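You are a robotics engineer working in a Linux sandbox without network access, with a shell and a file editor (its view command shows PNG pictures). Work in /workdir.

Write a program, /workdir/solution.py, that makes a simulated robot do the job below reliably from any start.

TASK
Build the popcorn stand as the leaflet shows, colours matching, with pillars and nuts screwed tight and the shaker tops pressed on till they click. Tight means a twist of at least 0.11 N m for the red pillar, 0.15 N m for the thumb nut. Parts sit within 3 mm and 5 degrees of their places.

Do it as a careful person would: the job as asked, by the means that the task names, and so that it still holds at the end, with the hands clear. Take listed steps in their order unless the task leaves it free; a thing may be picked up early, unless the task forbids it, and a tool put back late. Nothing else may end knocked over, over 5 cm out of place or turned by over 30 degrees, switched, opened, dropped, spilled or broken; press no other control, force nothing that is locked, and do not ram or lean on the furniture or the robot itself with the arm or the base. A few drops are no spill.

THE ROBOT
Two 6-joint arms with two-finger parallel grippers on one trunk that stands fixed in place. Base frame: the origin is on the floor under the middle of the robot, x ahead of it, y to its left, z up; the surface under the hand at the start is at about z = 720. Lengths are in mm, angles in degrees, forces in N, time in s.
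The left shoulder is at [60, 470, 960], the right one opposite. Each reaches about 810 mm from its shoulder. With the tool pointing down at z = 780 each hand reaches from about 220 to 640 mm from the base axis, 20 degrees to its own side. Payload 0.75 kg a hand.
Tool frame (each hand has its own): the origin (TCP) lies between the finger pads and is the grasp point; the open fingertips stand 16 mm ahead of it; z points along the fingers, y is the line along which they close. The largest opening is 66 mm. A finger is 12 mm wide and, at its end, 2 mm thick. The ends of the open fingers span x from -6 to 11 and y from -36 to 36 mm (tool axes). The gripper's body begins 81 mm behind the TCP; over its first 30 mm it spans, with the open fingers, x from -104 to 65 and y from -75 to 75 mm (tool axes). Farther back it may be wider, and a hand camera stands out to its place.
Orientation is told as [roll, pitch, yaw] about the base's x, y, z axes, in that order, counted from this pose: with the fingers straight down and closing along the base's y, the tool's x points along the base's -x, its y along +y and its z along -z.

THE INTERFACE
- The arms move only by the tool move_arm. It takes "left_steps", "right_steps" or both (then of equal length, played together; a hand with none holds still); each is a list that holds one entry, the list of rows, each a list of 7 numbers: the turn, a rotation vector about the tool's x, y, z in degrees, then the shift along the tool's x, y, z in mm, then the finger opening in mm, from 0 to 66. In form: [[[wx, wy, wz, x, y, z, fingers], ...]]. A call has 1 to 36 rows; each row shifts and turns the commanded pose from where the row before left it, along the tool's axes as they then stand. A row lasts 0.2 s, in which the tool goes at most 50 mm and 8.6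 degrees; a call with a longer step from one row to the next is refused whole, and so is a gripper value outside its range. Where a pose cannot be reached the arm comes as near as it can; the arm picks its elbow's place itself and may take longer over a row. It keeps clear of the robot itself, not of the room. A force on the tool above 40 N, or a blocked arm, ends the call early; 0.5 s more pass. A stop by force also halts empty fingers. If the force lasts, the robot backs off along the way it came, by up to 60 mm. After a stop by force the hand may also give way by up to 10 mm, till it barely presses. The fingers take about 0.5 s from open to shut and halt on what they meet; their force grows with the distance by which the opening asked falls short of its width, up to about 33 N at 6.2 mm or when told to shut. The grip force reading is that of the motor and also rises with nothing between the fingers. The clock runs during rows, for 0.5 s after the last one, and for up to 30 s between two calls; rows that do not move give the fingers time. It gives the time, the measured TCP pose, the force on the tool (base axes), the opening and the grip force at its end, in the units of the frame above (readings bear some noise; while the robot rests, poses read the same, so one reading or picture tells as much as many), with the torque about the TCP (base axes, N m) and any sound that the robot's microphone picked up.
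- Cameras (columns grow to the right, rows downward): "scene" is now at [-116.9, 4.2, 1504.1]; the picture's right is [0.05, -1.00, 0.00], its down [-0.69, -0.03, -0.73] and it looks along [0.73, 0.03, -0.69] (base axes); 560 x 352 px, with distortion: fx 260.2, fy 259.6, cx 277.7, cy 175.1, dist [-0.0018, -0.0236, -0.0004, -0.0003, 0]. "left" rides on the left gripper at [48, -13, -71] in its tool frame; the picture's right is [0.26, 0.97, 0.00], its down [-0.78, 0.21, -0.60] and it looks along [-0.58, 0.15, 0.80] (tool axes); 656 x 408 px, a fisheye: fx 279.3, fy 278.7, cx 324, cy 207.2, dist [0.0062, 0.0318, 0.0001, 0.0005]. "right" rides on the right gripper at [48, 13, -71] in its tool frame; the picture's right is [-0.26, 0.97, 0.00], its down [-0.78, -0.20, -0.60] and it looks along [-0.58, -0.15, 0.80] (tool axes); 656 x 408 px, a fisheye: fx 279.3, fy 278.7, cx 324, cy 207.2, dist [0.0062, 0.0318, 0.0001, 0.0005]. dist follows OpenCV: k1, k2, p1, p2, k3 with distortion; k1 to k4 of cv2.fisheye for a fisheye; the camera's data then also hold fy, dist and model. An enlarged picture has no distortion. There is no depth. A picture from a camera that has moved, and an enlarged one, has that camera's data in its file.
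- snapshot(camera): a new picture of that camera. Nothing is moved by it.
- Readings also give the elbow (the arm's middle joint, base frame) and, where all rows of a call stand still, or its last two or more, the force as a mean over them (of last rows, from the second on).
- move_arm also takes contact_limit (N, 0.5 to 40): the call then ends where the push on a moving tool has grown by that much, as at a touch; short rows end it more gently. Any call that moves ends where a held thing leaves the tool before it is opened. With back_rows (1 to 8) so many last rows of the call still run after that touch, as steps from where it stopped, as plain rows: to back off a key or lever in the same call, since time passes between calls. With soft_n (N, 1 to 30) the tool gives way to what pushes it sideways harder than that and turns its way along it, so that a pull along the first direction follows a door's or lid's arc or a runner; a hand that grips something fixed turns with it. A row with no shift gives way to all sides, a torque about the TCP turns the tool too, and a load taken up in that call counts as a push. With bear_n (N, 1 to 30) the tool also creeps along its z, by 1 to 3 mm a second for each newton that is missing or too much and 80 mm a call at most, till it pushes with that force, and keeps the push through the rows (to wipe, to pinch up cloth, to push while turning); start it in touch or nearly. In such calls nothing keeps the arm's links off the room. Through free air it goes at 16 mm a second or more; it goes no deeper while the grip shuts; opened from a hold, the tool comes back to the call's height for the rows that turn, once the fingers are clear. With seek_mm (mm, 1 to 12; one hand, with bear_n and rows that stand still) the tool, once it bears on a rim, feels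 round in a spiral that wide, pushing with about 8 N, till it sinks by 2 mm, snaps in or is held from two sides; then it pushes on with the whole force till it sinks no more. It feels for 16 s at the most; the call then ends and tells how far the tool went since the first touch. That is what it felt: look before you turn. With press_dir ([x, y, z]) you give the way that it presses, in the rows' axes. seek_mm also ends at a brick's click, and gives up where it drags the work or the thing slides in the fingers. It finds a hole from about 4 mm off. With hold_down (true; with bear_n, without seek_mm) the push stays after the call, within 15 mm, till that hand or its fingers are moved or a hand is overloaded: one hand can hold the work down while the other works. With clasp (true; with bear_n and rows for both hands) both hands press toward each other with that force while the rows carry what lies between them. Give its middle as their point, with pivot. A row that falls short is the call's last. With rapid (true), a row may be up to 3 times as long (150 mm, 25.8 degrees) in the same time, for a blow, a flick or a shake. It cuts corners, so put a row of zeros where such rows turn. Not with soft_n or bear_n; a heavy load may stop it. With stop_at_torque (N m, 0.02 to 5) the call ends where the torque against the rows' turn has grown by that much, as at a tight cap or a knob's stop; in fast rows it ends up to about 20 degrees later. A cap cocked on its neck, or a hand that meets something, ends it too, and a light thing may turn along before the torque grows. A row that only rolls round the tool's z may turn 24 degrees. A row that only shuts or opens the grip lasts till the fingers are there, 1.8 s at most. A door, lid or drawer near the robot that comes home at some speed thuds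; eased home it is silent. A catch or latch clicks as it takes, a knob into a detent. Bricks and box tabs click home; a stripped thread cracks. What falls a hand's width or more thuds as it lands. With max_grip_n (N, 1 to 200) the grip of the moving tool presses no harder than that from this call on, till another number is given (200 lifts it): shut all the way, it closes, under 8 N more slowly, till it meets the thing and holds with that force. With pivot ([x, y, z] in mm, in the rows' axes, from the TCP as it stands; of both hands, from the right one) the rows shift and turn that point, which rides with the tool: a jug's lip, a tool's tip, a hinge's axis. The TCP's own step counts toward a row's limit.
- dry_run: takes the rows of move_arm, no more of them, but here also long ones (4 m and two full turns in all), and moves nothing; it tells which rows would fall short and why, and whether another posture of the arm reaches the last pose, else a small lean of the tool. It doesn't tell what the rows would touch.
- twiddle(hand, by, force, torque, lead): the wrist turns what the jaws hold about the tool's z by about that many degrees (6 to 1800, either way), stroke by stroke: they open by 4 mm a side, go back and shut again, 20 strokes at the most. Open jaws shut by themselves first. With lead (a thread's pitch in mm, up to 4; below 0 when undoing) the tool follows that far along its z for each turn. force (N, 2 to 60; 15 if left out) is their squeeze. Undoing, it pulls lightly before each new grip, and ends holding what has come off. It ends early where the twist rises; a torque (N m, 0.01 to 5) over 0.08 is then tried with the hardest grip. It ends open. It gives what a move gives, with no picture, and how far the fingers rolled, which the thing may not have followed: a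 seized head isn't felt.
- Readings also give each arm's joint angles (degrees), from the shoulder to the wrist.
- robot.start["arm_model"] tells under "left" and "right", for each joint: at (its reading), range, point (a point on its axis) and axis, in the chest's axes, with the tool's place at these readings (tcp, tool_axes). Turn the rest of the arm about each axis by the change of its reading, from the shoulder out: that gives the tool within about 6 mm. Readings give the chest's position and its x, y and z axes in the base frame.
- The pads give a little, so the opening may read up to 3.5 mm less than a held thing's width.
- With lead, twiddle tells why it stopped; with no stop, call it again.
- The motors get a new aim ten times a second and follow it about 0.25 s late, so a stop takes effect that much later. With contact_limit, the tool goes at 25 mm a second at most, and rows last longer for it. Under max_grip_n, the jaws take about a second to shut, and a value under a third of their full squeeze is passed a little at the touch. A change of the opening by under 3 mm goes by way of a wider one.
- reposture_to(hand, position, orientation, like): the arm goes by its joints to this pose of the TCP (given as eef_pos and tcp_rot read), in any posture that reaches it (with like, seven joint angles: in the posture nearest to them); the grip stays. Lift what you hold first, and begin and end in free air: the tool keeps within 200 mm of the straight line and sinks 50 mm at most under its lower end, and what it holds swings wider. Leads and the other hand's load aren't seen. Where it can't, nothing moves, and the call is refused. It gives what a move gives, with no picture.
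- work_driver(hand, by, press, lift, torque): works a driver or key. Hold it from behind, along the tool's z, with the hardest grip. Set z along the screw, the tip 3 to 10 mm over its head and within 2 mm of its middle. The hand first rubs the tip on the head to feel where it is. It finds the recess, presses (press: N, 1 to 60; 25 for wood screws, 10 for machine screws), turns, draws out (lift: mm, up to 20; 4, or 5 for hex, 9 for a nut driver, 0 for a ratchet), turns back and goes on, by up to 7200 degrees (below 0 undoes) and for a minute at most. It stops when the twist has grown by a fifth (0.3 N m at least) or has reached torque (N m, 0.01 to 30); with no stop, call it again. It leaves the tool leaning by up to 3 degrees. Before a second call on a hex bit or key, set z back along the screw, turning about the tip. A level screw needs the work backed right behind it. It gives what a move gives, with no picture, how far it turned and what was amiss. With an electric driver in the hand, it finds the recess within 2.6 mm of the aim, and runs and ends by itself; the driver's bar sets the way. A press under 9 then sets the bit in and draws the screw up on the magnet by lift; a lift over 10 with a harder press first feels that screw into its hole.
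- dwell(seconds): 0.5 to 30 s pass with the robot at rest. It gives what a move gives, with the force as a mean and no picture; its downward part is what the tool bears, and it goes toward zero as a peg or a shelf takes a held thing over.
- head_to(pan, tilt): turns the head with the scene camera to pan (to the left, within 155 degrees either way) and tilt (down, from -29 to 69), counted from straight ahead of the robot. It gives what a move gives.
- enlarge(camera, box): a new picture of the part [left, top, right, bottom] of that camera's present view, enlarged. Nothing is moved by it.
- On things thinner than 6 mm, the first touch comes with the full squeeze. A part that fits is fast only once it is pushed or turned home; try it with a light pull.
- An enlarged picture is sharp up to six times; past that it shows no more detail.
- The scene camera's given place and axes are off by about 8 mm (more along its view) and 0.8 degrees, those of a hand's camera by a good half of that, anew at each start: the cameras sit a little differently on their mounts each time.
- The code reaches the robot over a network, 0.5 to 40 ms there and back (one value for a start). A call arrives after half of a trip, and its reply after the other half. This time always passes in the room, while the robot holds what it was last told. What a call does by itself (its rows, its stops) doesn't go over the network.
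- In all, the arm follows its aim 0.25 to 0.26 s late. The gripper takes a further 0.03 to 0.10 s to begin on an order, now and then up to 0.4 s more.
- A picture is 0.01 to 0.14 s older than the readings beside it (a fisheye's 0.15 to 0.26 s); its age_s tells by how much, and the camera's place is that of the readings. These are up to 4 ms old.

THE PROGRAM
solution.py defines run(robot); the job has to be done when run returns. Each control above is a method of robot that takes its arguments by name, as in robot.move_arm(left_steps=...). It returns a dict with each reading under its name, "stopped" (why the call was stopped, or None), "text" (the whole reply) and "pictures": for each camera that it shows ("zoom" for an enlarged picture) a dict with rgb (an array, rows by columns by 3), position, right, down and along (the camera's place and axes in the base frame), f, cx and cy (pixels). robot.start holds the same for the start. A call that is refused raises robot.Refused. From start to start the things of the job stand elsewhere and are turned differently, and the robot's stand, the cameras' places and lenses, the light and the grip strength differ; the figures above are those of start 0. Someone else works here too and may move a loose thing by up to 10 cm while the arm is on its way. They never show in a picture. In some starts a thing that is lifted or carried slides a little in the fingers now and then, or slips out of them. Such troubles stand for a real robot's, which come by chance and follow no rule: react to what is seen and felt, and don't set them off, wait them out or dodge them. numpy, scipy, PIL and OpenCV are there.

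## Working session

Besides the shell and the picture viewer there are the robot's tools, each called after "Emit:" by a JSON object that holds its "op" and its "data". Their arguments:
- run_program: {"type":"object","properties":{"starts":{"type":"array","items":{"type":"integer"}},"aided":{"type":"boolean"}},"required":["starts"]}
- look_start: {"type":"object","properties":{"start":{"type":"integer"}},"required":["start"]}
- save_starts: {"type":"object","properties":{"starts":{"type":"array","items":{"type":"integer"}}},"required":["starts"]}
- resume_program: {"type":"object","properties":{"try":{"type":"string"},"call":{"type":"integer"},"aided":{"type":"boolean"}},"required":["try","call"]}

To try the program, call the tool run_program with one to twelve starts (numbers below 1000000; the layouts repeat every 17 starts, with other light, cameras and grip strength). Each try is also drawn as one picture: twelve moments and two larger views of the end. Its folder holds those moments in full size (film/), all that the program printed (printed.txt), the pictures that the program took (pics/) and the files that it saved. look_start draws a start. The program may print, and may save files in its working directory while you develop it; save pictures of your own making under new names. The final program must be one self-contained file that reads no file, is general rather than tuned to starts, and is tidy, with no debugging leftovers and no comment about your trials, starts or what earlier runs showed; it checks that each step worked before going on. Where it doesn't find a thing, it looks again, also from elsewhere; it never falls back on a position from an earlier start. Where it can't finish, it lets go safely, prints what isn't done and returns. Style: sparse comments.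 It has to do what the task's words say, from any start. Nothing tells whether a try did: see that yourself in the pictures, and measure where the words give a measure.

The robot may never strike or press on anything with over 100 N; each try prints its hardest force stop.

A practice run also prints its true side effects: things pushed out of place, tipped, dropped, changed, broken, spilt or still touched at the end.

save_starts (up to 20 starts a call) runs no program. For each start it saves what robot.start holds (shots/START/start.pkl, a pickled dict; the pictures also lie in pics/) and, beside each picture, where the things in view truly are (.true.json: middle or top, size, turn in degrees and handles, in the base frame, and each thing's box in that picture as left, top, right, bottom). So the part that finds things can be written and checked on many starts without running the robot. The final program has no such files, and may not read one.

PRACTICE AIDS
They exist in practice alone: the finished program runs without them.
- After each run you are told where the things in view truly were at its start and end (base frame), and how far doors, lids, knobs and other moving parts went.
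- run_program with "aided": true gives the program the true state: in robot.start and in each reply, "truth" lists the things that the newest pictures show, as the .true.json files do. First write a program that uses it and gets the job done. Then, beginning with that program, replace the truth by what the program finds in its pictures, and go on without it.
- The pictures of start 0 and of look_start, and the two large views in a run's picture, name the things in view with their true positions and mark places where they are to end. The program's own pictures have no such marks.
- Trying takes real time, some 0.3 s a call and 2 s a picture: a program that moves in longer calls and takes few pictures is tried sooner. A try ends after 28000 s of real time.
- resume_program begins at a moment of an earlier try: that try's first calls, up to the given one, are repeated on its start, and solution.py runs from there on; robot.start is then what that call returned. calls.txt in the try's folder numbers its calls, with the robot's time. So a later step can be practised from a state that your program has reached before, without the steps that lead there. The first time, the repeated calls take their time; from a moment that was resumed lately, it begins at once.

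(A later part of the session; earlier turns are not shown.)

```bash
cd /workdir && cat src/d_plan.py
```

```text
# ---------------------------------------------------------------- planning

Grasp = namedtuple('Grasp', 'held opening width force cost')
Choice = namedtuple('Choice', 'cost arm grasp thing')
WORK_PLACE, WORK_YAW = vec(320, -35), -90.0
FLOORS = ('table', 'left board', 'right board')
# Where a round part can be held across: height, opening, width and a cost.
WAISTS = {PILLAR: [(29, 46, 24, 0)], NUT: [(12, 46, 24, 0)], TOP: [(11, 58, 37, 0)],
          SHAKER: [(37, 58, 37, 0), (59, 58, 34, 3)],
          TUB: [(52, OPEN, 53, 0), (70, OPEN, 56, 1), (16, 56, 46, 3), (7, 51, 44, 5)]}
HAND_BALLS = np.array([(x, y, -86, 14) for x in (-10, 10) for y in range(-66, 67, 22)] + [
    (56, -15, -81, 19), (35, -10, -88, 13), (-12, 0, -117, 32), (-55, 0, -125, 22),
    (-80, 0, -120, 22), (-100, 0, -114, 22), (0, 0, -160, 40), (0, 0, -200, 45)], float)


def hand_balls(arm, opening, held):
    """The hand and what it holds as rows of x, y, z and radius."""
    heights = (16, 10, 3, -5, -14, -24, -35, -45, -60, -75)
    points = [finger(heights, opening, side, (-1, 0, 1)) for side in (-1, 1)]
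    points += [held.cloud] if held else []
    return np.vstack([raised(np.vstack(points), 0), HAND_BALLS * [1, arm.sign, 1, 1]])


def gaps(arm, p, R, opening, things, held=None):
    """For each pose of the tool, how near the hand comes to any of the things."""
    balls = hand_balls(arm, opening, held)
    P = p[:, None] + balls[:, :3] @ np.swapaxes(R, 1, 2)
    gap = np.full(len(p), 80.0)
    for thing in things:
        near = thing.distance(p - 80 * R[..., 2]) < 230
        if near.any():
            gap[near] = np.minimum(gap[near], (thing.distance(P[near]) - balls[:, 3]).min(1))
    return gap


def tool_pose(held, p, R):
    """Where the tool is when the thing that it holds is at (p, R)."""
    R = R @ held.R.T
    return p - R @ held.p, R


def grasps(thing, final):
    """The ways to hold a thing, best first; final ones are fit for mounting it."""
    shape, ways = thing.shape, []

    def add(place, R, depth, opening, width, cost, force=200, across=PAD_X):
        held = thing.at(np.zeros(3), np.eye(3)).within(place - R @ vec(across, 0, depth), R)
        ways.append(Grasp(held, opening, width, force, cost))

    flips = DOWN @ rz([0, 180])
    depths = {8: 0, 10.5: 0.8} if final else {8: 0, 10.5: 0.8, 13: 4}
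    if shape is BASE:
        for x, lean, flip in product((-33, 33), range(-40, 41, 10), flips):
            add(vec(x, POCKET_Y, 14.5 + abs(lean) / 10), rz(90) @ ry(lean) @ flip,
                16, 50, 27, abs(lean) / 12)
    elif shape is RACK:
        for depth, flip in product((12, 13.5), flips):
            add(vec(-33, 0, 4), rz(90) @ flip, depth, 35, 11, 4 * (depth - 12))
    elif shape is SIGN:
        for lean, depth, flip in product((50, 55, 60), (6, 17.8), flips):
            add(vec(0, 35.5, 0), rx(lean - 90) @ rz(90) @ flip, depth, OPEN, 59,
                (lean - 50) / 30 + depth / 6)
        for x, flip in product((0, -45), flips):
            add(vec(x, 82, 0), rx(-90) @ flip, 8, 30, 4, 5)
    elif shape is TUB and final:
        for flip in flips:
            add(vec(0, 27.6, 76), rx(-5.4) @ flip, 8, 36, 3, 0, 15)
    else:
        for (height, opening, width, cost), lean, depth in product(
                WAISTS[shape][:1 if final else None], [0] if final else range(-175, 181, 5), depths):
            add(Z * height, ry(lean) @ DOWN, depth, opening, width,
                cost + abs(lean) / 30 + depths[depth], 15 if shape is TUB else 200, PAD_X if lean else 0)
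    return sorted(ways, key=lambda grasp: grasp.cost)


def snug(grasp):
    """The same grasp with the fingers opening only a little."""
    return grasp._replace(opening=min(grasp.opening, grasp.width + 12))


def rests(shape):
    """The turns in which a part is put down, the preferred one first."""
    if isinstance(shape, Plate):
        return [(np.eye(3), range(0, 360, 15))]
    return [(np.eye(3), (0,)), (lying(shape, 180), (-30, 0, 30))]


class Planner:
    """Knows where things are and finds poses and paths between them."""

    def __init__(self, arms):
        self.arms = self.left, self.right = arms
        self.things, self.parts = {}, {thing.name: thing for thing in round_parts()}
        self.begun, self.mounted = set(), set()
        self.keep_out, self.due = [], None
        self.random = np.random.default_rng(0)

    def note(self, *things):
        """Notes where things are; the base lies level and takes along what is on it."""
        for thing in things:
            if thing.shape is BASE:
                self.things['base'] = levelled(thing)
                self.note(*map(self.seat, self.begun & set(self.things)))
            else:
                self.things[thing.name] = thing

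    def last_seen(self, name):
        return self.things.get(name) or self.parts[name]

    def on_base(self, name):
        """A part of the finished stand, in the frame of the base."""
        thing = self.last_seen(name)
        return thing.at(SEATS[name].place, rx(90 * (thing.shape is SIGN)))

    def seat(self, name):
        base = self.last_seen('base')
        return self.on_base(name).moved(base.p, base.R)

    def others(self, *names):
        return [thing for name, thing in self.things.items() if name not in names]

    def headroom(self, arm, p, R, grasp):
        """How far the open fingers stay above the table and the boards."""
        return gaps(arm, p, R, grasp.opening, [self.things[name] for name in FLOORS])

    def choose(self, arm, grasp, thing, shifts=np.zeros((1, 3)), costs=0.0, yaws=(0,),
               roll=None, skip=(), rise=15):
        """The best way for the hand to be on a thing, shifted and turned; None if none."""
        spins = np.arange(0, 360, 10) if isinstance(thing.shape, Round) else [0]
        turns = (rz(yaws)[:, None] @ thing.R @ rz(spins)).reshape(-1, 3, 3)
        axes = turns @ grasp.held.R.T
        turns = turns[(axes[:, 2, 2] < -0.3) & (abs(axes[:, 2, 1]) < 0.72)]
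        M = np.tile(turns, (len(shifts), 1, 1))
        P = np.repeat(thing.middle + shifts, len(turns), 0) - M @ thing.shape.middle
        p, R = tool_pose(grasp.held, P, M)
        q = arm.inverse(p, R)
        cost = np.repeat(costs + np.zeros(len(shifts)), len(turns)) + grasp.cost
        cost += 6 * abs(R[:, 2, 1]) + 2 * (1 + R[:, 2, 2]) + ~arm.reaches(q, 6)
        cost += abs(q[:, 5] - arm.q[5]) / 400 if roll is None else abs(q[:, 5] - roll) / 60
        above, behind = arm.inverse(p + rise * Z, R), arm.inverse(p - 45 * R[..., 2], R)
        swerve = np.maximum(abs(above - q), abs(behind - q))[:, [3, 5]].max(1)
        cost += swerve / 30 + np.maximum(q[:, 1] - HIGHEST[1] + 7, 0) / 3
        fine = np.flatnonzero(arm.reaches(q, 0 if arm.held else 2) & arm.reaches(above)
                              & arm.reaches(behind) & (swerve < 45))
        fine = fine[np.argsort(cost[fine])[:120]]
        if not len(fine):
            return None
        p, R, P, M, cost = p[fine], R[fine], P[fine], M[fine], cost[fine]
        solids, back = self.others(thing.name, *FLOORS, *skip), -R[..., 2]
        gap = np.min([gaps(arm, p + way, R, grasp.opening, solids)
                      for way in (3 * Z, 25 * back, 55 * back, 25 * Z, 55 * Z)], 0)
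        low = self.headroom(arm, p, R, grasp)
        own = gaps(arm, -np.outer([0, 8, 16, 25], Z), np.tile(np.eye(3), (4, 1, 1)),
                   grasp.opening, [grasp.held]).min()
        cost += np.maximum(16 - gap, 0) ** 2 / 40
        if arm.held:
            cost[(gap < 1) | (low < -6)] = np.inf
        else:
            cost[(gap < 3) | (low < (-1 if thing.shape is SIGN else 1.2)) | (own < 0.9)] = np.inf
        i = cost.argmin()
        return Choice(cost[i], arm, grasp, thing.at(P[i], M[i])) if cost[i] < np.inf else None

    def ways_to_take(self, arms, thing, final=False, skip=()):
        ways = [self.choose(arm, grasp, thing, skip=skip)
                for arm in arms for grasp in grasps(thing, final)]
        return sorted(filter(None, ways), key=lambda way: way.cost)

    def way_to_put(self, arm, grasp, taker, turn, yaws=(0,)):
        """The best free place, within easy reach of `taker`, to put a thing down so turned."""
        thing = rested(grasp.held.at(np.zeros(3), turn), 0)
        thing = thing.at(thing.p - thing.middle * [1, 1, 0])
        radius = norm(thing.cloud[:, :2]).max()
        P = grid(range(280, 640, 15), range(-620, 540, 15), [0])
        floors = floor_under(P[:, None] + raised(circle(0, 0, radius + 8, 12), 0), self.others())
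        P[:, 2] = floors.max(1)
        room = np.min([other.distance(P + 15 * Z) - radius for other in
                       self.others(thing.name, *FLOORS) + self.keep_out], 0)
        reach, aside = norm((P - taker.origin)[:, :2]), self.things['wall'].distance(P)
        fine = (np.ptp(floors, axis=1) == 0) & (room > 22) & (reach > 250) & (reach < 578)
        fine &= aside + radius < TABLE_WIDTH - 60
        costs = np.maximum(70 - room, 0) / 20 + abs(reach - 400) / 300 + np.maximum(200 - aside, 0) / 50
        P, costs = P[fine], costs[fine]
        if thing.name == self.due and radius < 15:
            corner = self.last_seen('base').place(vec(-110 * taker.sign, POCKET_Y, BASE.top))
            P, costs = np.vstack([P, corner]), np.r_[costs, 0]
        return self.choose(arm, grasp, thing, P + 7 * Z * (thing.shape is SIGN), costs, yaws)

    def way_to_shift(self, thing, taker, skip=()):
        """How to take a thing and put it down handier, for `taker` if that can be done at once."""
        takes = self.ways_to_take(self.arms, thing, skip=skip)
        for (turn, yaws), direct in product(rests(thing.shape), (True, False)):
            best = np.inf, None
            for take in takes:
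                if take.cost + take.grasp.cost < best[0] - 0.7 and (direct or take.arm is not taker):
                    put = self.way_to_put(take.arm, take.grasp, taker if direct else take.arm, turn, yaws)
                    if put and take.cost + put.cost < best[0]:
                        best = take.cost + put.cost, (take, put)
            if best[1]:
                return best[1]
        return None

    def way_to_mount(self, arm, grasp, seat):
        under = ['base', 'rack'] + [seat.name.replace('top', 'shaker')]
        return self.choose(arm, snug(grasp), seat, roll=-135 if seat.shape in TIGHT else None,
                           skip=under[:1 if seat.shape is SHAKER else 3], rise=SEATS[seat.name].entry + 22)

    def way_to_drag(self, path):
        """The grip that takes the base farthest along the path, and how many poses that is."""
        poses = np.array([base.p for base in path]), np.array([base.R for base in path])
        options = []
        for way in self.ways_to_take(self.arms, path[0]):
            p, R = tool_pose(way.grasp.held, *poses)
            q = way.arm.inverse(p, R)
            solids = self.others('base', *FLOORS, *self.mounted)
            fine = way.arm.reaches(q, 3) & (gaps(way.arm, p, R, way.grasp.opening, solids) > 10)
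            options.append((way, 1 + np.cumprod(fine[1:] & (abs(np.diff(q, axis=0)).max(1) < 20)).sum()))
        options = [option for option in options if option[1] > 1]
        if not options:
            raise Setback('the base cannot be reached')
        return max(options, key=lambda option: option[1] + 5 * (option[1] == len(path)) - option[0].cost)

    def route(self, arm, goal, margin=28.0):
        """Joint angles that lead up, over everything and down to the goal."""
        (a, A), (b, B) = arm.forward(arm.q), arm.forward(goal)
        solids, balls = self.others(), hand_balls(arm, arm.opening, arm.held)
        hang = max((balls[:, 3] - balls[:, :3] @ R[2]).max() for R in (A, B))
        least = TABLE + 108 + hang if norm((a - b)[:2]) > 50 else min(a[2], b[2])
        best = -np.inf, None
        for higher, inward in product(range(0, 200, 25), (0, 12, 26)):
            up, down = arm.rise(arm.q, least + higher), arm.rise(goal, least + higher)
            over = arm.arc(up[-1], down[-1], -inward * arm.sign)
            path = np.vstack([up, over, down[-2::-1]])
            P, R = arm.forward(path)
            gap = gaps(arm, P, R, max(arm.opening, arm.width), solids, arm.held)
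            gap = np.minimum(gap, 67 + margin - arm.bulge(path))
            wanted = np.minimum(norm((P - a)[:, :2]) / 3 + min(gap[0], margin / 2) - 3,
                                norm((P - b)[:, :2]) / 3 + min(gap[-1], margin / 2) - 3)
            spare = (gap - np.minimum(wanted, margin)).min()
            best = max(best, (spare, path[1:]), key=lambda option: option[0])
            if spare >= 0:
                break
        if best[0] < -8:
            raise Setback('there is no free way for the arm')
        return best[1]

    def viewpoints(self, arm, target, near, far, slant, margin):
        """Random joint angles from which the hand camera sees the target, and its places."""
        random, n, gaze = self.random, 5000, ry(-19) @ Z
        way = unit(random.normal(Z, [slant, slant, 0], (n, 3)))
        R = swing(gaze, -way) @ rot(gaze * random.uniform(-180, 180, (n, 1)))
        eye = target + way * random.uniform(near, far, (n, 1))
        p = eye - R @ (CAMERA * [1, arm.sign, 1])
        q = arm.inverse(p, R)
        fine = arm.reaches(q, 6) & (R[:, 2, 2] < -0.55) & (p[:, 2] > TABLE + 110 + margin) & (p[:, 0] > 250)
        fine[fine] = gaps(arm, p[fine], R[fine], OPEN, self.others(), arm.held) > margin
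        if not fine.any():
            raise Setback('no place to look from')
        return q[fine], eye[fine]

    def varied_views(self, arm, target, count):
        """A round of viewpoints that differ as much as they can in every joint."""
        q, _ = self.viewpoints(arm, target, 230, 480, 0.5, 70)
        spaced = q / [12, 15, 25, 25, 25, 70]
        picked = [norm(spaced - spaced.mean(0)).argmin()]
        while len(picked) < count:
            picked.append(norm(spaced[:, None] - spaced[picked]).min(1).argmax())
        return sorted(q[picked], key=lambda q: q[5])

    def base_path(self):
        """Poses that lead the base out from between the boards, round, and to the work place."""
        base, yaw = self.things['base'], heading(self.things['base'].R[:, 0])
        middle = np.mean([self.things[name].p[1] for name in FLOORS[1:]])
        turn = wrap(WORK_YAW - yaw)
        marks = [(*base.p[:2], yaw), (*WORK_PLACE, yaw + turn)]
        if abs(turn) > 12:
            marks[1:1] = [(362, middle, yaw), (362, middle, yaw + turn)]
        if marks[-2][0] > WORK_PLACE[0] + 20 and abs(middle - WORK_PLACE[1]) > 30:
            marks[-1:-1] = [(WORK_PLACE[0], middle, yaw + turn)]
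        path = [base]
        for a, b in zip(np.array(marks), np.array(marks[1:])):
            for x, y, yaw in np.linspace(a, b, int(norm((b - a) / [10, 10, 3.5])) + 2)[1:]:
                path.append(base.at(vec(x, y, base.p[2]), rz(yaw)))
        return path
```

```bash
cd /workdir && cat src/b_shapes.py src/dbg.py lib.py
```

```text
# ------------------------------------------------------------------ shapes

def circle(x, y, r, n=32):
    a = np.arange(n) * 2 * np.pi / n
    return np.c_[x + r * np.cos(a), y + r * np.sin(a)]


def oblong(x0, y0, x1, y1, r=0.0):
    corners = [(x1 - r, y1 - r), (x0 + r, y1 - r), (x0 + r, y0 + r), (x1 - r, y0 + r)]
    return np.vstack([np.roll(circle(*corner, r, 16), -4 * i, 0)[:5 if r else 1]
                      for i, corner in enumerate(corners)])


def mirrored(half):
    return np.vstack([half, np.array(half, float)[::-1] * [-1, 1]])


def raised(points, z):
    return np.c_[points, np.full(len(points), float(z))]


def grid(*axes):
    return np.stack(np.meshgrid(*axes, indexing='ij'), -1).reshape(-1, len(axes)).astype(float)


def trace(loops, step):
    """Points and directions along closed polygons."""
    points, ways = [], []
    for loop in loops:
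        for a, b in zip(loop, np.roll(loop, -1, 0)):
            n = int(norm(b - a) / step) + 1
            points += [a + (b - a) * (i + 0.5) / n for i in range(n)]
            ways += [unit(b - a)] * n
    return np.array(points), np.array(ways)


def both(a, b):
    """The signed distance to the common part of two shapes at right angles."""
    return np.minimum(np.maximum(a, b), 0) + np.hypot(np.maximum(a, 0), np.maximum(b, 0))


class Figure:
    """The signed distance to a plane figure whose first loop is the outer one."""

    def __init__(self, loops, grain):
        self.low, self.high, self.grain = loops[0].min(0) - 30, loops[0].max(0) + 30, grain
        inside = np.zeros(np.int32((self.high - self.low) / grain + 2)[::-1], np.uint8)
        cv2.fillPoly(inside, [np.int32((loop - self.low) / grain + 0.5) for loop in loops], 1)
        self.field = grain * (cv2.distanceTransform(1 - inside, cv2.DIST_L2, 0)
                              - cv2.distanceTransform(inside, cv2.DIST_L2, 0) + inside)

    def distance(self, u, v):
        a, b = np.clip(u, self.low[0], self.high[0]), np.clip(v, self.low[1], self.high[1])
        column = np.int32((a - self.low[0]) / self.grain + 0.5)
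        row = np.int32((b - self.low[1]) / self.grain + 0.5)
        return self.field[row, column] + np.hypot(u - a, v - b)


class Block:
    """A box, given by two opposite corners, that only has to be kept clear of."""

    def __init__(self, *corners):
        low, high = vec(*corners).reshape(2, 3)
        self.middle, self.half = (low + high) / 2, (high - low) / 2
        self.size = norm(self.half)

    def distance(self, P):
        x, y, z = np.moveaxis(abs(P - self.middle) - self.half, -1, 0)
        return both(both(x, y), z)


class Plate:
    """A flat part between two heights, with holes and printed marks."""

    def __init__(self, rim, bottom, top, holes=(), marks=(), floor=None, step=4.0):
        self.bottom, self.top, self.floor = bottom, top, floor
        self.whole, self.holed = Figure([rim], 0.5), Figure([rim, *holes], 0.5)
        self.points, self.ways = trace([rim, *holes, *marks], step)
        self.cloud = np.vstack([raised(trace([rim], 14)[0], z) for z in (bottom, top)])
        self.middle = (self.cloud.min(0) + self.cloud.max(0)) / 2
        self.size = norm(self.cloud - self.middle).max()

    def distance(self, P):
        x, y, z = np.moveaxis(P, -1, 0)
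        d = both(self.holed.distance(x, y), np.maximum(z - self.top, self.bottom - z))
        if self.floor is None:
            return d
        return np.minimum(d, both(self.whole.distance(x, y),
                                  np.maximum(z - self.floor, self.bottom - z)))

    def outline(self, eye):
        return raised(self.points, self.top if eye[2] > 0 else self.bottom), raised(self.ways, 0)


class Round:
    """A body of revolution.

    The profile lists (radius, height); rings are its visible circles as (radius,
    height, rounding); sides are the profile's segments that show as straight
    edges; paint is where it bears its colour.
    """

    def __init__(self, profile, rings, sides, paint):
        self.profile, self.rings, self.sides = np.array(profile, float), rings, sides
        self.section = Figure([mirrored(profile)], 0.25)
        self.radius, self.top = self.profile.max(0)
        self.cloud = np.vstack([raised(circle(0, 0, r, 12), z) for r, z in profile])
        self.paint = np.vstack([raised(circle(0, 0, r, 19), z) for r, z in paint])
        self.middle = Z * self.top / 2
        self.size = norm(self.cloud - self.middle).max()

    def distance(self, P):
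        return self.section.distance(np.hypot(P[..., 0], P[..., 1]), P[..., 2])

    def outline(self, eye):
        points, ways = [], []
        for r, z, rounding in self.rings:
            out = raised(circle(0, 0, 1, int(min(max(12 + 2 * r, 450 * r / norm(eye)), 64))), 0)
            core = out * (r - rounding) + Z * (z - rounding)
            sight = eye - core
            slope = np.arctan2(-(sight * out).sum(1), sight[:, 2])[:, None]
            keep = (slope[:, 0] > 0) & (slope[:, 0] < np.pi / 2) | (rounding < 2)
            slope = np.where(slope > 0, np.minimum(slope, np.pi / 2), np.minimum(-slope, 0.8))
            points.append((core + rounding * (out * np.cos(slope) + Z * np.sin(slope)))[keep])
            ways.append(np.cross(Z, out)[keep])
        for i in self.sides:
            (r0, z0), (r1, z1) = self.profile[i:i + 2]
            c = (r0 + (r1 - r0) * (eye[2] - z0) / (z1 - z0)) / (norm(eye[:2]) + 1e-9)
            for sign in (-1, 1) if abs(c) < 1 else ():
                out = rz(heading(eye) + sign * np.degrees(np.arccos(c)))[:, 0]
                a, b = out * r0 + Z * z0, out * r1 + Z * z1
                n = int(norm(np.cross(b - a, unit(eye - a))) * 6 / self.radius) + 1
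                points.append(a + np.outer(np.arange(n) + 0.5, b - a) / n)
                ways.append(np.tile(unit(b - a), (n, 1)))
        points, ways = np.vstack(points), np.vstack(ways)
        seen = self.shows(points, eye)
        return points[seen], ways[seen]

    def facing(self, eye):
        """How squarely each spot of paint shows from `eye`."""
        (r0, z0), (r1, z1) = self.profile[:2]
        outward = unit(self.paint * [1, 1, 0]) - Z * (r1 - r0) / (z1 - z0)
        outward[self.paint[:, 2] == self.top] = Z
        return ramp((outward * unit(eye - self.paint)).sum(1), 0.12, 0.38)

    def shows(self, points, eye):
        steps = np.arange(1.5, 2 * self.size, 1.5)[:, None, None]
        return self.distance(points + steps * unit(eye - points)).min(0) > -0.3


class Stack:
    """The shape of several things that stand on one another."""

    def __init__(self, things):
        self.things, self.middle, self.cloud = things, things[0].middle, things[0].cloud

    def outline(self, eye):
        outlines = [thing.outline(eye, [other for other in self.things[1:] if other is not thing])
                    for thing in self.things]
        return [np.vstack(part) for part in zip(*outlines)]


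TABLE, TABLE_WIDTH = 720.0, 1200.0
AREA = np.array([[250.0, -650.0], [830.0, 560.0]])
PAD_X = 2.3
POCKETS = {'blue': -66.0, 'yellow': 0.0, 'red': 66.0}
STUDS = {'left': -119.0, 'right': 119.0}
POCKET_Y, STUD_Y, SLOT_Y = -53.0, 22.0, 42.0

BASE = Plate(oblong(-135, -82.5, 135, 82.5, 12), 0, 20, floor=12,
             holes=[circle(x, POCKET_Y, 20) for x in POCKETS.values()])
RACK = Plate(oblong(-133, -38, 133, 54, 12), 0, 8,
             holes=[*(circle(x, 0, 27.35) for x in POCKETS.values()),
                    *(circle(x, 0, 3.9, 12) for x in STUDS.values()),
                    oblong(-15.65, SLOT_Y - 2.5, 15.65, SLOT_Y + 2.5)])
SIGN = Plate(mirrored([(12.6, 0), (14.6, 2), (14.7, 18), (29.8, 18), (29.8, 50.6),
                       (65, 55), (65, 92)]), -2, 2, marks=[oblong(-62, 57.7, 62, 89.1)], step=3)
BOARD = Plate(oblong(-130, -140, 130, 140, 12), 0, 9)
LEAFLET = Plate(oblong(-210, 0, 210, 297), -30, 0)
PILLAR = Round([(12.5, 0), (12.5, 44.5), (3, 44.5), (3, 62.5)],
               rings=[(12.5, 0, 0), (12.5, 44.5, 0.5), (2.2, 62.5, 0)], sides=[0, 2],
               paint=[(12.5, 8), (12.5, 22), (12.5, 36)])
NUT = Round([(12.5, 0), (12.5, 16), (11.3, 18.8), (8.5, 20)],
            rings=[(12.5, 0, 0), (12.5, 20, 4)], sides=[0],
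            paint=[(12.5, 7), (12.5, 14), (7, 20)])
TUB = Round([(21, 0), (29, 85), (27, 85), (19, 3)],
            rings=[(21, 0, 0), (29, 85, 0)], sides=[0],
            paint=[(22.5, 15), (25, 42), (27.5, 70)])
SHAKER = Round([(19, 0), (19, 50), (17.8, 52.8), (15.4, 55), (15.4, 64.5), (13.9, 66)],
               rings=[(19, 0, 0), (19, 19, 0), (19, 41, 0), (19, 54, 4), (15.4, 66, 1.5)], sides=[0, 3],
               paint=[(19, 22), (19, 38)])
TOP = Round([(19, 0), (19, 15), (18, 16)],
            rings=[(19, 0, 0), (19, 16, 1.2)], sides=[0],
            paint=[(19, 8), (14, 16), (5, 16)])

# The parts in the leaflet's order: place on the base, arm, and the part to aim by.
# A part meets its stud or hole `entry` above its place and sinks freely to `rest` above it.
Seat = namedtuple('Seat', 'place side guide entry rest')
SEATS = {
    **{f'{s} pillar': Seat(vec(x, STUD_Y, 20), s, 'base', 11, 4.2) for s, x in STUDS.items()},
    'rack': Seat(vec(0, STUD_Y, 64.5), 'left', 'base', 18, 0),
    **{f'{s} nut': Seat(vec(x, STUD_Y, 72.5), s, 'rack', 10, 6) for s, x in STUDS.items()},
    'sign': Seat(vec(0, STUD_Y + SLOT_Y, 54.5), 'left', 'rack', 18, 0),
    **{f'{c} tub': Seat(vec(x, STUD_Y, 20), 'right', 'rack', 53, 0) for c, x in POCKETS.items()},
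    **{f'{c} shaker': Seat(vec(x, POCKET_Y, 12), 'right', 'base', 8, 0) for c, x in POCKETS.items()},
    **{f'{c} top': Seat(vec(x, POCKET_Y, 68), 'right', f'{c} shaker', 10, 0)
       for c, x in POCKETS.items()}}
TIGHT = {PILLAR: 0.11, NUT: 0.15}


class Thing:
    """A shape at a place."""

    def __init__(self, name, shape, p=np.zeros(3), R=np.eye(3), colour=None):
        self.name, self.shape, self.p, self.R, self.colour = name, shape, p, R, colour

    def at(self, p, R=None):
        return Thing(self.name, self.shape, p, self.R if R is None else R, self.colour)

    def place(self, local):
        return local @ self.R.T + self.p

    def moved(self, p, R):
        """The thing as seen from outside the frame (p, R) that it is given in."""
        return self.at(p + R @ self.p, R @ self.R)

    def within(self, p, R):
        return self.at((self.p - p) @ R, R.T @ self.R)

    def local(self, P):
        return (P - self.p) @ self.R

    @property
    def middle(self):
        return self.place(self.shape.middle)

    @property
    def cloud(self):
        return self.place(self.shape.cloud)

    @property
    def tilt(self):
        return between(self.R[:, 2], Z)

    def distance(self, P):
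        return self.shape.distance(self.local(P))

    def outline(self, eye, others=()):
        """The edges seen from `eye`, as points and directions."""
        points, ways = self.shape.outline(self.local(eye))
        points, ways = self.place(points), ways @ self.R.T
        for other in others:
            rays = unit(eye - points)
            along = ((other.middle - points) * rays).sum(1)
            near = norm(other.middle - points - along[:, None] * rays) < other.shape.size
            if near.any() and other.shape.size < 170:
                steps = np.arange(-other.shape.size, other.shape.size, 2.5)[:, None]
                steps = np.clip(along[near] + steps, 4, norm(eye - points[near]))
                near[near] = other.distance(points[near] + steps[..., None] * rays[near]).min(0) < 0.8
                points, ways = points[~near], ways[~near]
        return points, ways


def finger(heights, opening, side, across=(-1, 1)):
    """Points on a finger's two faces at these heights of the tool's frame."""
    u, v, z = grid(across, (0, 1), heights).T
    x = np.interp(z, [-45, 16], [0, PAD_X]) + u * np.interp(z, [-75, -45, 16], [22, 29, 6])
    return np.c_[x, side * (opening / 2 + v * np.minimum(2 + 0.38 * (16 - z), 25)), z]

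import pickle, time, sys, traceback, base64
LOG = open('log.txt', 'w'); REC = open('rec.pkl', 'wb'); T0 = time.time()
np.set_printoptions(precision=2, suppress=True, linewidth=220)
G = dict(n=0, t=0, truth=[], setbacks=[])
def log(*a): print(*a, file=LOG, flush=True)
KNOWN = ('stopped', 'text', 't', 'truth', 'pictures', 'chest position', 'chest axes', 'head pan, tilt')
SH = dict(BASE=BASE, RACK=RACK, SIGN=SIGN, BOARD=BOARD, LEAFLET=LEAFLET, PILLAR=PILLAR, NUT=NUT, TUB=TUB, SHAKER=SHAKER, TOP=TOP)
TN = {'blue tub': 'blue striped', 'red tub': 'red striped', 'yellow tub': 'yellow striped', 'blue shaker': 'salt', 'yellow shaker': 'cheese', 'red shaker': 'chilli', 'blue top': 'blue shaker top', 'red top': 'red shaker top', 'yellow top': 'yellow shaker top'}
def pack(x):
    if isinstance(x, Thing):
        s = next((k for k in SH if SH[k] is x.shape), None) or tuple(np.r_[x.shape.middle - x.shape.half, x.shape.middle + x.shape.half])
        return {'T': (x.name, s, x.p, x.R, x.colour)}
    if isinstance(x, View): return {'V': x.id}
    if isinstance(x, Grasp): return {'G': pack(list(x))}
    if isinstance(x, dict): return {k: pack(v) for k, v in x.items()}
    if isinstance(x, (list, tuple)): return [pack(v) for v in x]
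    return x
def unpack(x):
    if isinstance(x, dict):
        if 'T' in x and len(x) == 1:
            n, s, p, R, c = x['T']; return Thing(n, SH[s] if isinstance(s, str) else Block(*s), p, R, c)
        if 'G' in x: return Grasp(*unpack(x['G']))
        return {k: unpack(v) for k, v in x.items()}
    return [unpack(v) for v in x] if isinstance(x, list) else x
def rec(kind, **k): pickle.dump(pack(dict(k, kind=kind, n=G['n'])), REC); REC.flush()
def true_of(thing):
    c = [t for t in G['truth'] if TN.get(thing.name, thing.name.split()[-1]) in t['name']]
    return min(c, key=lambda t: norm(thing.middle - t['centre'])) if c else None
def err(thing):
    t = true_of(thing)
    if not t: return ''
    d = thing.middle + 5.5 * Z * (thing.shape is BASE) - t['centre']
    return 'ERR %s tilt %s' % (d.round(1), t['tilt']) + (' yaw %.1f' % wrap(heading(thing.R[:, 0]) - t['yaw']) if isinstance(thing.shape, Plate) else '')
def log_move(A, n):
    r = A.reply; f = sys._getframe(2); names = []
    while f and len(names) < 2:
        if f.f_code.co_name not in ('follow', 'send', 'move'): names.append(f.f_code.co_name)
        f = f.f_back
    x = {k: v for k, v in r.items() if k not in KNOWN and not k.startswith(('left_', 'right_')) and 'joints allow' not in k and k != 'stops so far'}
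    log('    .', G['n'], A.side[0], '<'.join(names), n, 't', r['t'], 'p', A.p.round(1), 'z', np.degrees(A.R[:2, 2]).round(1), 'q6 %.0f' % A.q[5], 'F', A.force, 'T', A.torque, 'w', A.width, r[A.side + '_grasp_force'], r['stopped'] or '', x or '')
    rec('move', side=A.side, who=names, aim=A.aim, raw=A.raw, bias=A.bias, force=A.force, torque=A.torque, p=A.p, R=A.R, width=A.width)
def log_view(view, A):
    view.id = G['n']
    if A: rec('view', side=A.side, raw=A.raw, eye=view.eye, Rc=view.R, p=A.p, R=A.R, width=A.width, errors=A.errors, truth=G['truth'])
    else:
        cv2.imwrite('top%d.png' % view.id, view.rgb[..., ::-1]); rec('top', eye=view.eye, Rc=view.R, f=view.focus[0], c=view.centre, truth=G['truth'])
def log_calibration(B, shots, top, base, scores):
    log('  calibrated', scores, base.p, err(base)); rec('cal', top=top, eye=top.eye, Rc=top.R, base=base, shots=[s[2] for s in shots], errors=[a.errors for a in B.arms])
def log_spot(B, views, thing, known, area, found, score):
    log('  spot', G['n'], thing.name, '%.2f' % score, found.middle.round(1), 'tilt %.0f' % found.tilt, err(found))
    rec('spot', views=views, thing=thing, known=known, area=area, found=found, score=score, true=true_of(found))
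def log_fit(B, views, thing, spread, known, options, found, score):
    who = sys._getframe(2).f_code.co_name
    log('   fit', G['n'], who, thing.name, '%.2f' % score, 'd', (found.middle - thing.middle).round(1), 'r', rotvec(found.R @ thing.R.T).round(1), err(found))
    rec('fit', who=who, views=views, thing=thing, spread=spread, known=known, options=options, found=found, score=score, true=true_of(found))
def log_setback(B, e):
    log('SETBACK', G['n'], e); G['setbacks'].append('%d %s' % (G['n'], e))
    if len(G['setbacks']) > G.get('most', 8): raise KeyboardInterrupt
def log_step(B, *a):
    log('STEP', G['n'], 't', G['t'], 'real', round(time.time() - T0), *a)
    rec('state', step=a, B={k: v for k, v in vars(B).items() if k not in ('robot', 'arms', 'left', 'right', 'takers', 'get_bearings', 'build')},
        arms=[{k: v for k, v in vars(A).items() if k not in ('robot', 'reply')} for A in B.arms])
    if a[-1] == G.get('until'): raise KeyboardInterrupt
class Counted:
    def __init__(s, robot): s.r = robot; s.start = dict(robot.start); s.Refused = robot.Refused; G['truth'] = s.start.get('truth', [])
    def __getattr__(s, k):
        def call(**kw):
            r = getattr(s.r, k)(**kw); G['n'] += 1; G['t'] = r.get('t', G['t']); G['truth'] = r.get('truth', []); return r
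        return call
real_run, real_init = run, Builder.__init__
def run(robot):
    robot = Counted(robot)
    if G.get('state'):
        S = unpack(pickle.loads(base64.b64decode(G['state']))); G['n'] = S['n']
        robot.start['pictures'] = {s: dict(right=X, down=Y, along=Z) for s in ('left', 'right')}
        if 'left_eef_pos' not in robot.start: robot.start.update({k: v for k, v in robot.dwell(seconds=0.5).items() if k != 'pictures'})
        def init(B, r):
            real_init(B, r); vars(B).update(S['B'])
            for A, a in zip(B.arms, S['arms']): vars(A).update(a, adrift=True)
            def get_bearings(): pass
            B.get_bearings = get_bearings
            if G.get('test'): B.build = lambda: G['test'](B)
        Builder.__init__ = init
    elif G.get('test'): Builder.build = G['test']
    try: real_run(robot)
    except KeyboardInterrupt: pass
    except Exception: log(traceback.format_exc()); print(traceback.format_exc()[-300:])
    log('END', G['n'], G['t'], round(time.time() - T0), 'MB', __import__('resource').getrusage(0).ru_maxrss // 1024, 'cpu', round(time.process_time())); print('t', G['t'], G['setbacks'])
import os,pickle,types,json,glob,sys,time
for f in sorted(glob.glob('/workdir/src/[a-z]_*.py')): exec(compile(open(f).read(),f,'exec'))
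from maps import things as true_things
np.set_printoptions(precision=2, suppress=True, linewidth=220)
def log(*a): print(*a)
def log_move(*a): pass
def pic(f):
    c=json.load(open(f[:-4]+'.json')); c['rgb']=cv2.imread(f)[...,::-1].copy(); return c
def sview(c): return Camera(c,vec(*c['position']),camera_axes(c))
def zooms(s): return [sview(pic(f)) for f in sorted(glob.glob(glob.glob('/workdir/runs/02[45]_start%d'%s)[0]+'/pics/*zoom.png'))] if s>33 else [sview(c) for c in pickle.load(open('/workdir/runs/005_start%d/survey.pkl'%s,'rb'))[1:7]]
def draw(im,view,thing,col=(0,255,0),others=(),k=1):
    for u in view.project(thing.outline(view.eye,others)[0]): cv2.circle(im,tuple(np.int32(((u+.5)*k-.5).round())),1 if k>1 else 0,col,-1)
def show(ims,cols,k=1,out='/workdir/v/a.png'):
    h=max(i.shape[0] for i in ims); w=max(i.shape[1] for i in ims); M=np.zeros((-(-len(ims)//cols)*h,cols*w,3),np.uint8)
    for n,i in enumerate(ims): M[n//cols*h:n//cols*h+i.shape[0],n%cols*w:n%cols*w+i.shape[1]]=i
    cv2.imwrite(out,cv2.resize(M[...,::-1],None,fx=k,fy=k,interpolation=cv2.INTER_AREA))
_d=open('/workdir/src/dbg.py').read(); exec(_d[_d.index('SH = '):_d.index('def rec(')])
from build import records
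class Run:
    def __init__(s,name):
        s.dir=glob.glob('/workdir/runs/%s*'%name)[0]; s.recs=[unpack(r) for r in records(name)]; s.by={r['n']:r for r in s.recs if r['kind'] in('view','top')}; s.c={}; s.casts={}
        fs=sorted([f for f in glob.glob(s.dir+'/pics/*t.png') if '/000_' not in f],key=lambda f:int(f.split('/')[-1].split('_')[0])); vs=[r for r in s.recs if r['kind'] in('view','probe')]
        if len(fs)!=len(vs): print('pics',len(fs),'views',len(vs))
        s.files={r['n']:f for r,f in zip(vs,fs[-len(vs):] if len(fs)>len(vs) else fs)}
    def of(s,kind): return [r for r in s.recs if r['kind']==kind]
    def cast(s,side):
        if side not in s.casts: s.casts[side]=np.median([s.view(v).cast for v in s.of('cal')[-1]['shots'] if s.by[v['V']]['side']==side],0)
        return s.casts[side]
    def view(s,n):
        n=n['V'] if isinstance(n,dict) else n
        if n not in s.c:
            r=s.by[n]
            if r['kind']=='top':
                rgb=cv2.imread(s.dir+'/top%d.png'%n)[...,::-1].copy(); c=next((c for c in s.of('cal') if c['top']['V']==n),r); v=View(dict(rgb=rgb,f=r['f'],cx=r['c'][0],cy=r['c'][1]),c['eye'],c['Rc'],rgb.sum(2)==0)
            else:
                A=types.SimpleNamespace(camera=lambda *a:(r['eye'],r['Rc']),raw=r['raw'],errors=r['errors'],width=r['width'],R=r['R'],p=r['p'],sign=1 if r['side']=='left' else -1,cast=s.cast(r['side']) if n>s.of('cal')[-1]['n'] else None)
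                v=hand_view(A,pic(s.files[n]))
            v.rec=r; s.c[n]=v
            if len(s.c)>40: s.c.pop(next(iter(s.c)))
        return s.c[n]
def crop(view,thing,others=(),size=300,pad=1.25,also=(),mask=False):
    u=view.project(thing.cloud); c=(u.min(0)+u.max(0))/2; k=size/(np.ptp(u,axis=0).max()*pad)
    rgb=np.uint8(view.rgb*(.6+.4*view.mask[...,None])+(1-view.mask[...,None])*[50,0,50]) if mask else view.rgb
    im=cv2.warpAffine(rgb,np.c_[np.eye(2)*k,size/2-k*c],(size,size),flags=cv2.INTER_CUBIC)
    for t,col in [(a,(255,0,255)) for a in also]+[(thing,(0,255,0))]:
        for u in view.project(t.outline(view.eye,others)[0]): cv2.circle(im,tuple(np.int32(((u-c)*k+size/2).round())),1,col,-1)
    return im
def restore(R,n):
    "a Builder in the state of the step before call n"
    S=[s for s in R.of('state') if s['n']<=n][-1]
    class Rob:
        start=pickle.load(open('/workdir/runs/025_start46/d.pkl','rb'))['start']
        class Refused(Exception): pass
    B=Builder(Rob()); vars(B).update(S['B']); B.things=dict(B.things)
    for A,a in zip(B.arms,S['arms']): vars(A).update(a)
    return B
```

```bash
cd /workdir && cat tq2.py; cat sm.py lg.sh mv.sh mockall.sh; ls runs | tail -30
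```

```text
def probe(B, arm, name, tag):
    r = B.robot.snapshot(camera=arm.side)
    T = r.get('truth', [])
    c = [t for t in T if name.split()[1] in t['name'] and norm(vec(*t['centre'][:2]) - arm.p[:2]) < 40]
    b = [t for t in T if 'base' in t['name']]; k = [t for t in T if 'rack' in t['name']]
    rec('probe', name=name, tag=tag, q6=arm.raw[5], lag=arm.lag(), T=arm.twist(), w=arm.width, F=arm.reply[arm.side + '_grasp_force'], p=arm.p,
        part=c[0] if c else None, base=b[0] if b else None, rack=k[0] if k else None, heard=arm.heard, stopped=arm.stopped)
def screw(self, arm, name):
    part = arm.held.moved(arm.p, arm.R)
    arm.held = None
    self.note(self.seat(name))
    self.sure.discard('base')
    done = 0
    for _ in range(20):
        q = arm.q[5]
        stiff = self.stroke(arm, max(135 - arm.q[5], 10), 14, STIFF)
        done += arm.q[5] - q
        if stiff and done > (1300 if part.shape is PILLAR else 2000): break
        part = self.regrip(arm, part)
        if done < 300: probe(self, arm, name, 'first')
    for k in range(2):
        part = self.regrip(arm, part, 4.5 + k)
        p0 = arm.p
        probe(self, arm, name, 'grip')
        for turn in [4] * (22 if part.shape is NUT else 8) + ([-4] * 4 + [4] * 7) * (part.shape is NUT and k == 1):
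            ok = arm.roll(turn, 0)
            probe(self, arm, name, turn)
            if not ok or arm.twist() > 0.6 or norm(arm.p - p0) > 9 or 'crack' in arm.heard: break
        if 'crack' in arm.heard: break
    self.fast.add(name)
    arm.let_go(snug(arm.grasp).opening)
    self.withdraw(arm)
Builder.screw = screw
"""sm.py RUN : one line per step"""
import sys,glob,re
for d in sorted(glob.glob('runs/%s*'%sys.argv[1])):
    print('==',d); cur=None; out=[]
    for l in open(d+'/log.txt'):
        w=l.split()
        if not w: continue
        if w[0]=='STEP': cur=['%s %s@%s'%(' '.join(w[7:]) or w[6],w[1],w[3].split('.')[0])]; out.append(cur)
        elif w[0]=='insert':
            if cur[-1].startswith('peck'): cur.pop()
            cur.append('peck%d'%(1+int(re.search(r' (\d+) \[',l).group(1))))
        elif w[0]=='shift': cur.append('shift(%s)'%re.match(r'\s*shift ([a-z ]*?) (\(|None)',l).group(1)+'!'*('None' in l))
        elif w[0]=='drag': cur.append('drag')
        elif w[0]=='stroke':
            cur.append(w[-2][0]+w[-1])
        elif w[0]=='spot':
            s=float(re.search(r' (\d\.\d\d) ',l).group(1)); e=re.search(r'ERR \[(.*?)\]',l); e=max(abs(float(x)) for x in e.group(1).split()) if e else -1
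            if (s<.5 or e>14) and sum(c.startswith('?') for c in cur)<4: cur.append('?%s:%s %.2f e%d'%(w[1],re.match(r'\s*spot \d+ ([a-z ]*)',l).group(1).strip(),s,e))
        elif w[0]=='on':
            n=re.findall(r'-?\d+\.\d*(?:e-?\d+)?',l); n=list(map(float,n))
            if (n[0]<.55 or max(map(abs,n[1:4]))>2.5 or n[4]>3) and not cur[0].startswith('review'): cur.append('seat %s (%.0f %.0f %.0f) a%.1f'%tuple(n[:5]))
        elif w[0]=='doubtful': cur.append(l.strip())
        elif w[0]=='SETBACK': cur.append('**'+' '.join(w[1:])[:70])
        elif w[0]=='END': out.append([l.strip()])
        elif w[0]=='.' and 'stopped ' in l.replace('stopped_at','') and 'torque grew' not in l: cur.append('stop'+w[1])
        elif 'Error' in l: cur.append(l.strip())
    print(' | '.join(' '.join(c).replace(' peck1 ',' ').removesuffix(' peck1') for c in out))
# lg.sh RUN [from to] : non-move lines ; lm.sh for moves
f=$(ls -d runs/$1* | head -1)/log.txt
awk -v a=${2:-0} -v b=${3:-999999} -v m=${M:-0} '$1=="."{n=$2; if(!m) next} n>=a&&n<=b' $f | tr -s ' ' | sed 's/\[ /[/g; s/ \]/]/g; s/np.float64//g; s/array//g; s/\.\([] ]\)/\1/g' | cut -c1-${W:-170}
# compact moves
M=1 W=400 bash lg.sh $1 $2 $3 | grep -v "look<" | sed -E 's/ t [0-9.]+ p / /; s/; the commanded pose is now the measured one//; s/ \((left|right) hand\)//; s/stopped_at/st/; s/ tilt 0//' | cut -c1-${W:-190}
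export OMP_NUM_THREADS=1 OPENBLAS_NUM_THREADS=1; python mock.py 0 1 2 3 4 5 6 7 >/tmp/a.txt 2>&1 & python mock.py 8 9 10 11 12 13 14 15 16 >/tmp/b.txt 2>&1; wait; cat /tmp/a.txt /tmp/b.txt | grep -e SETBACK -e FAILED -e UNREACH -e "^L" -e Error -e "line " | tr -d "()[]'" | tr -s ' ' | sed 's/\.,/,/g' | cut -c1-180
036_start60
036_start62
036_start63
036_start67
036_start7
037_start59
037_start63
037_start7
038_start63
038_start7
039_start52
039_start62
039_start7
040_start1005
040_start1006
040_start1008
040_start1009
040_start1013
040_start1016
040_start1017
040_start1018
040_start1019
041_start1023
041_start1024
041_start1026
041_start1027
041_start1028
041_start1030
041_start1031
041_start1035
```

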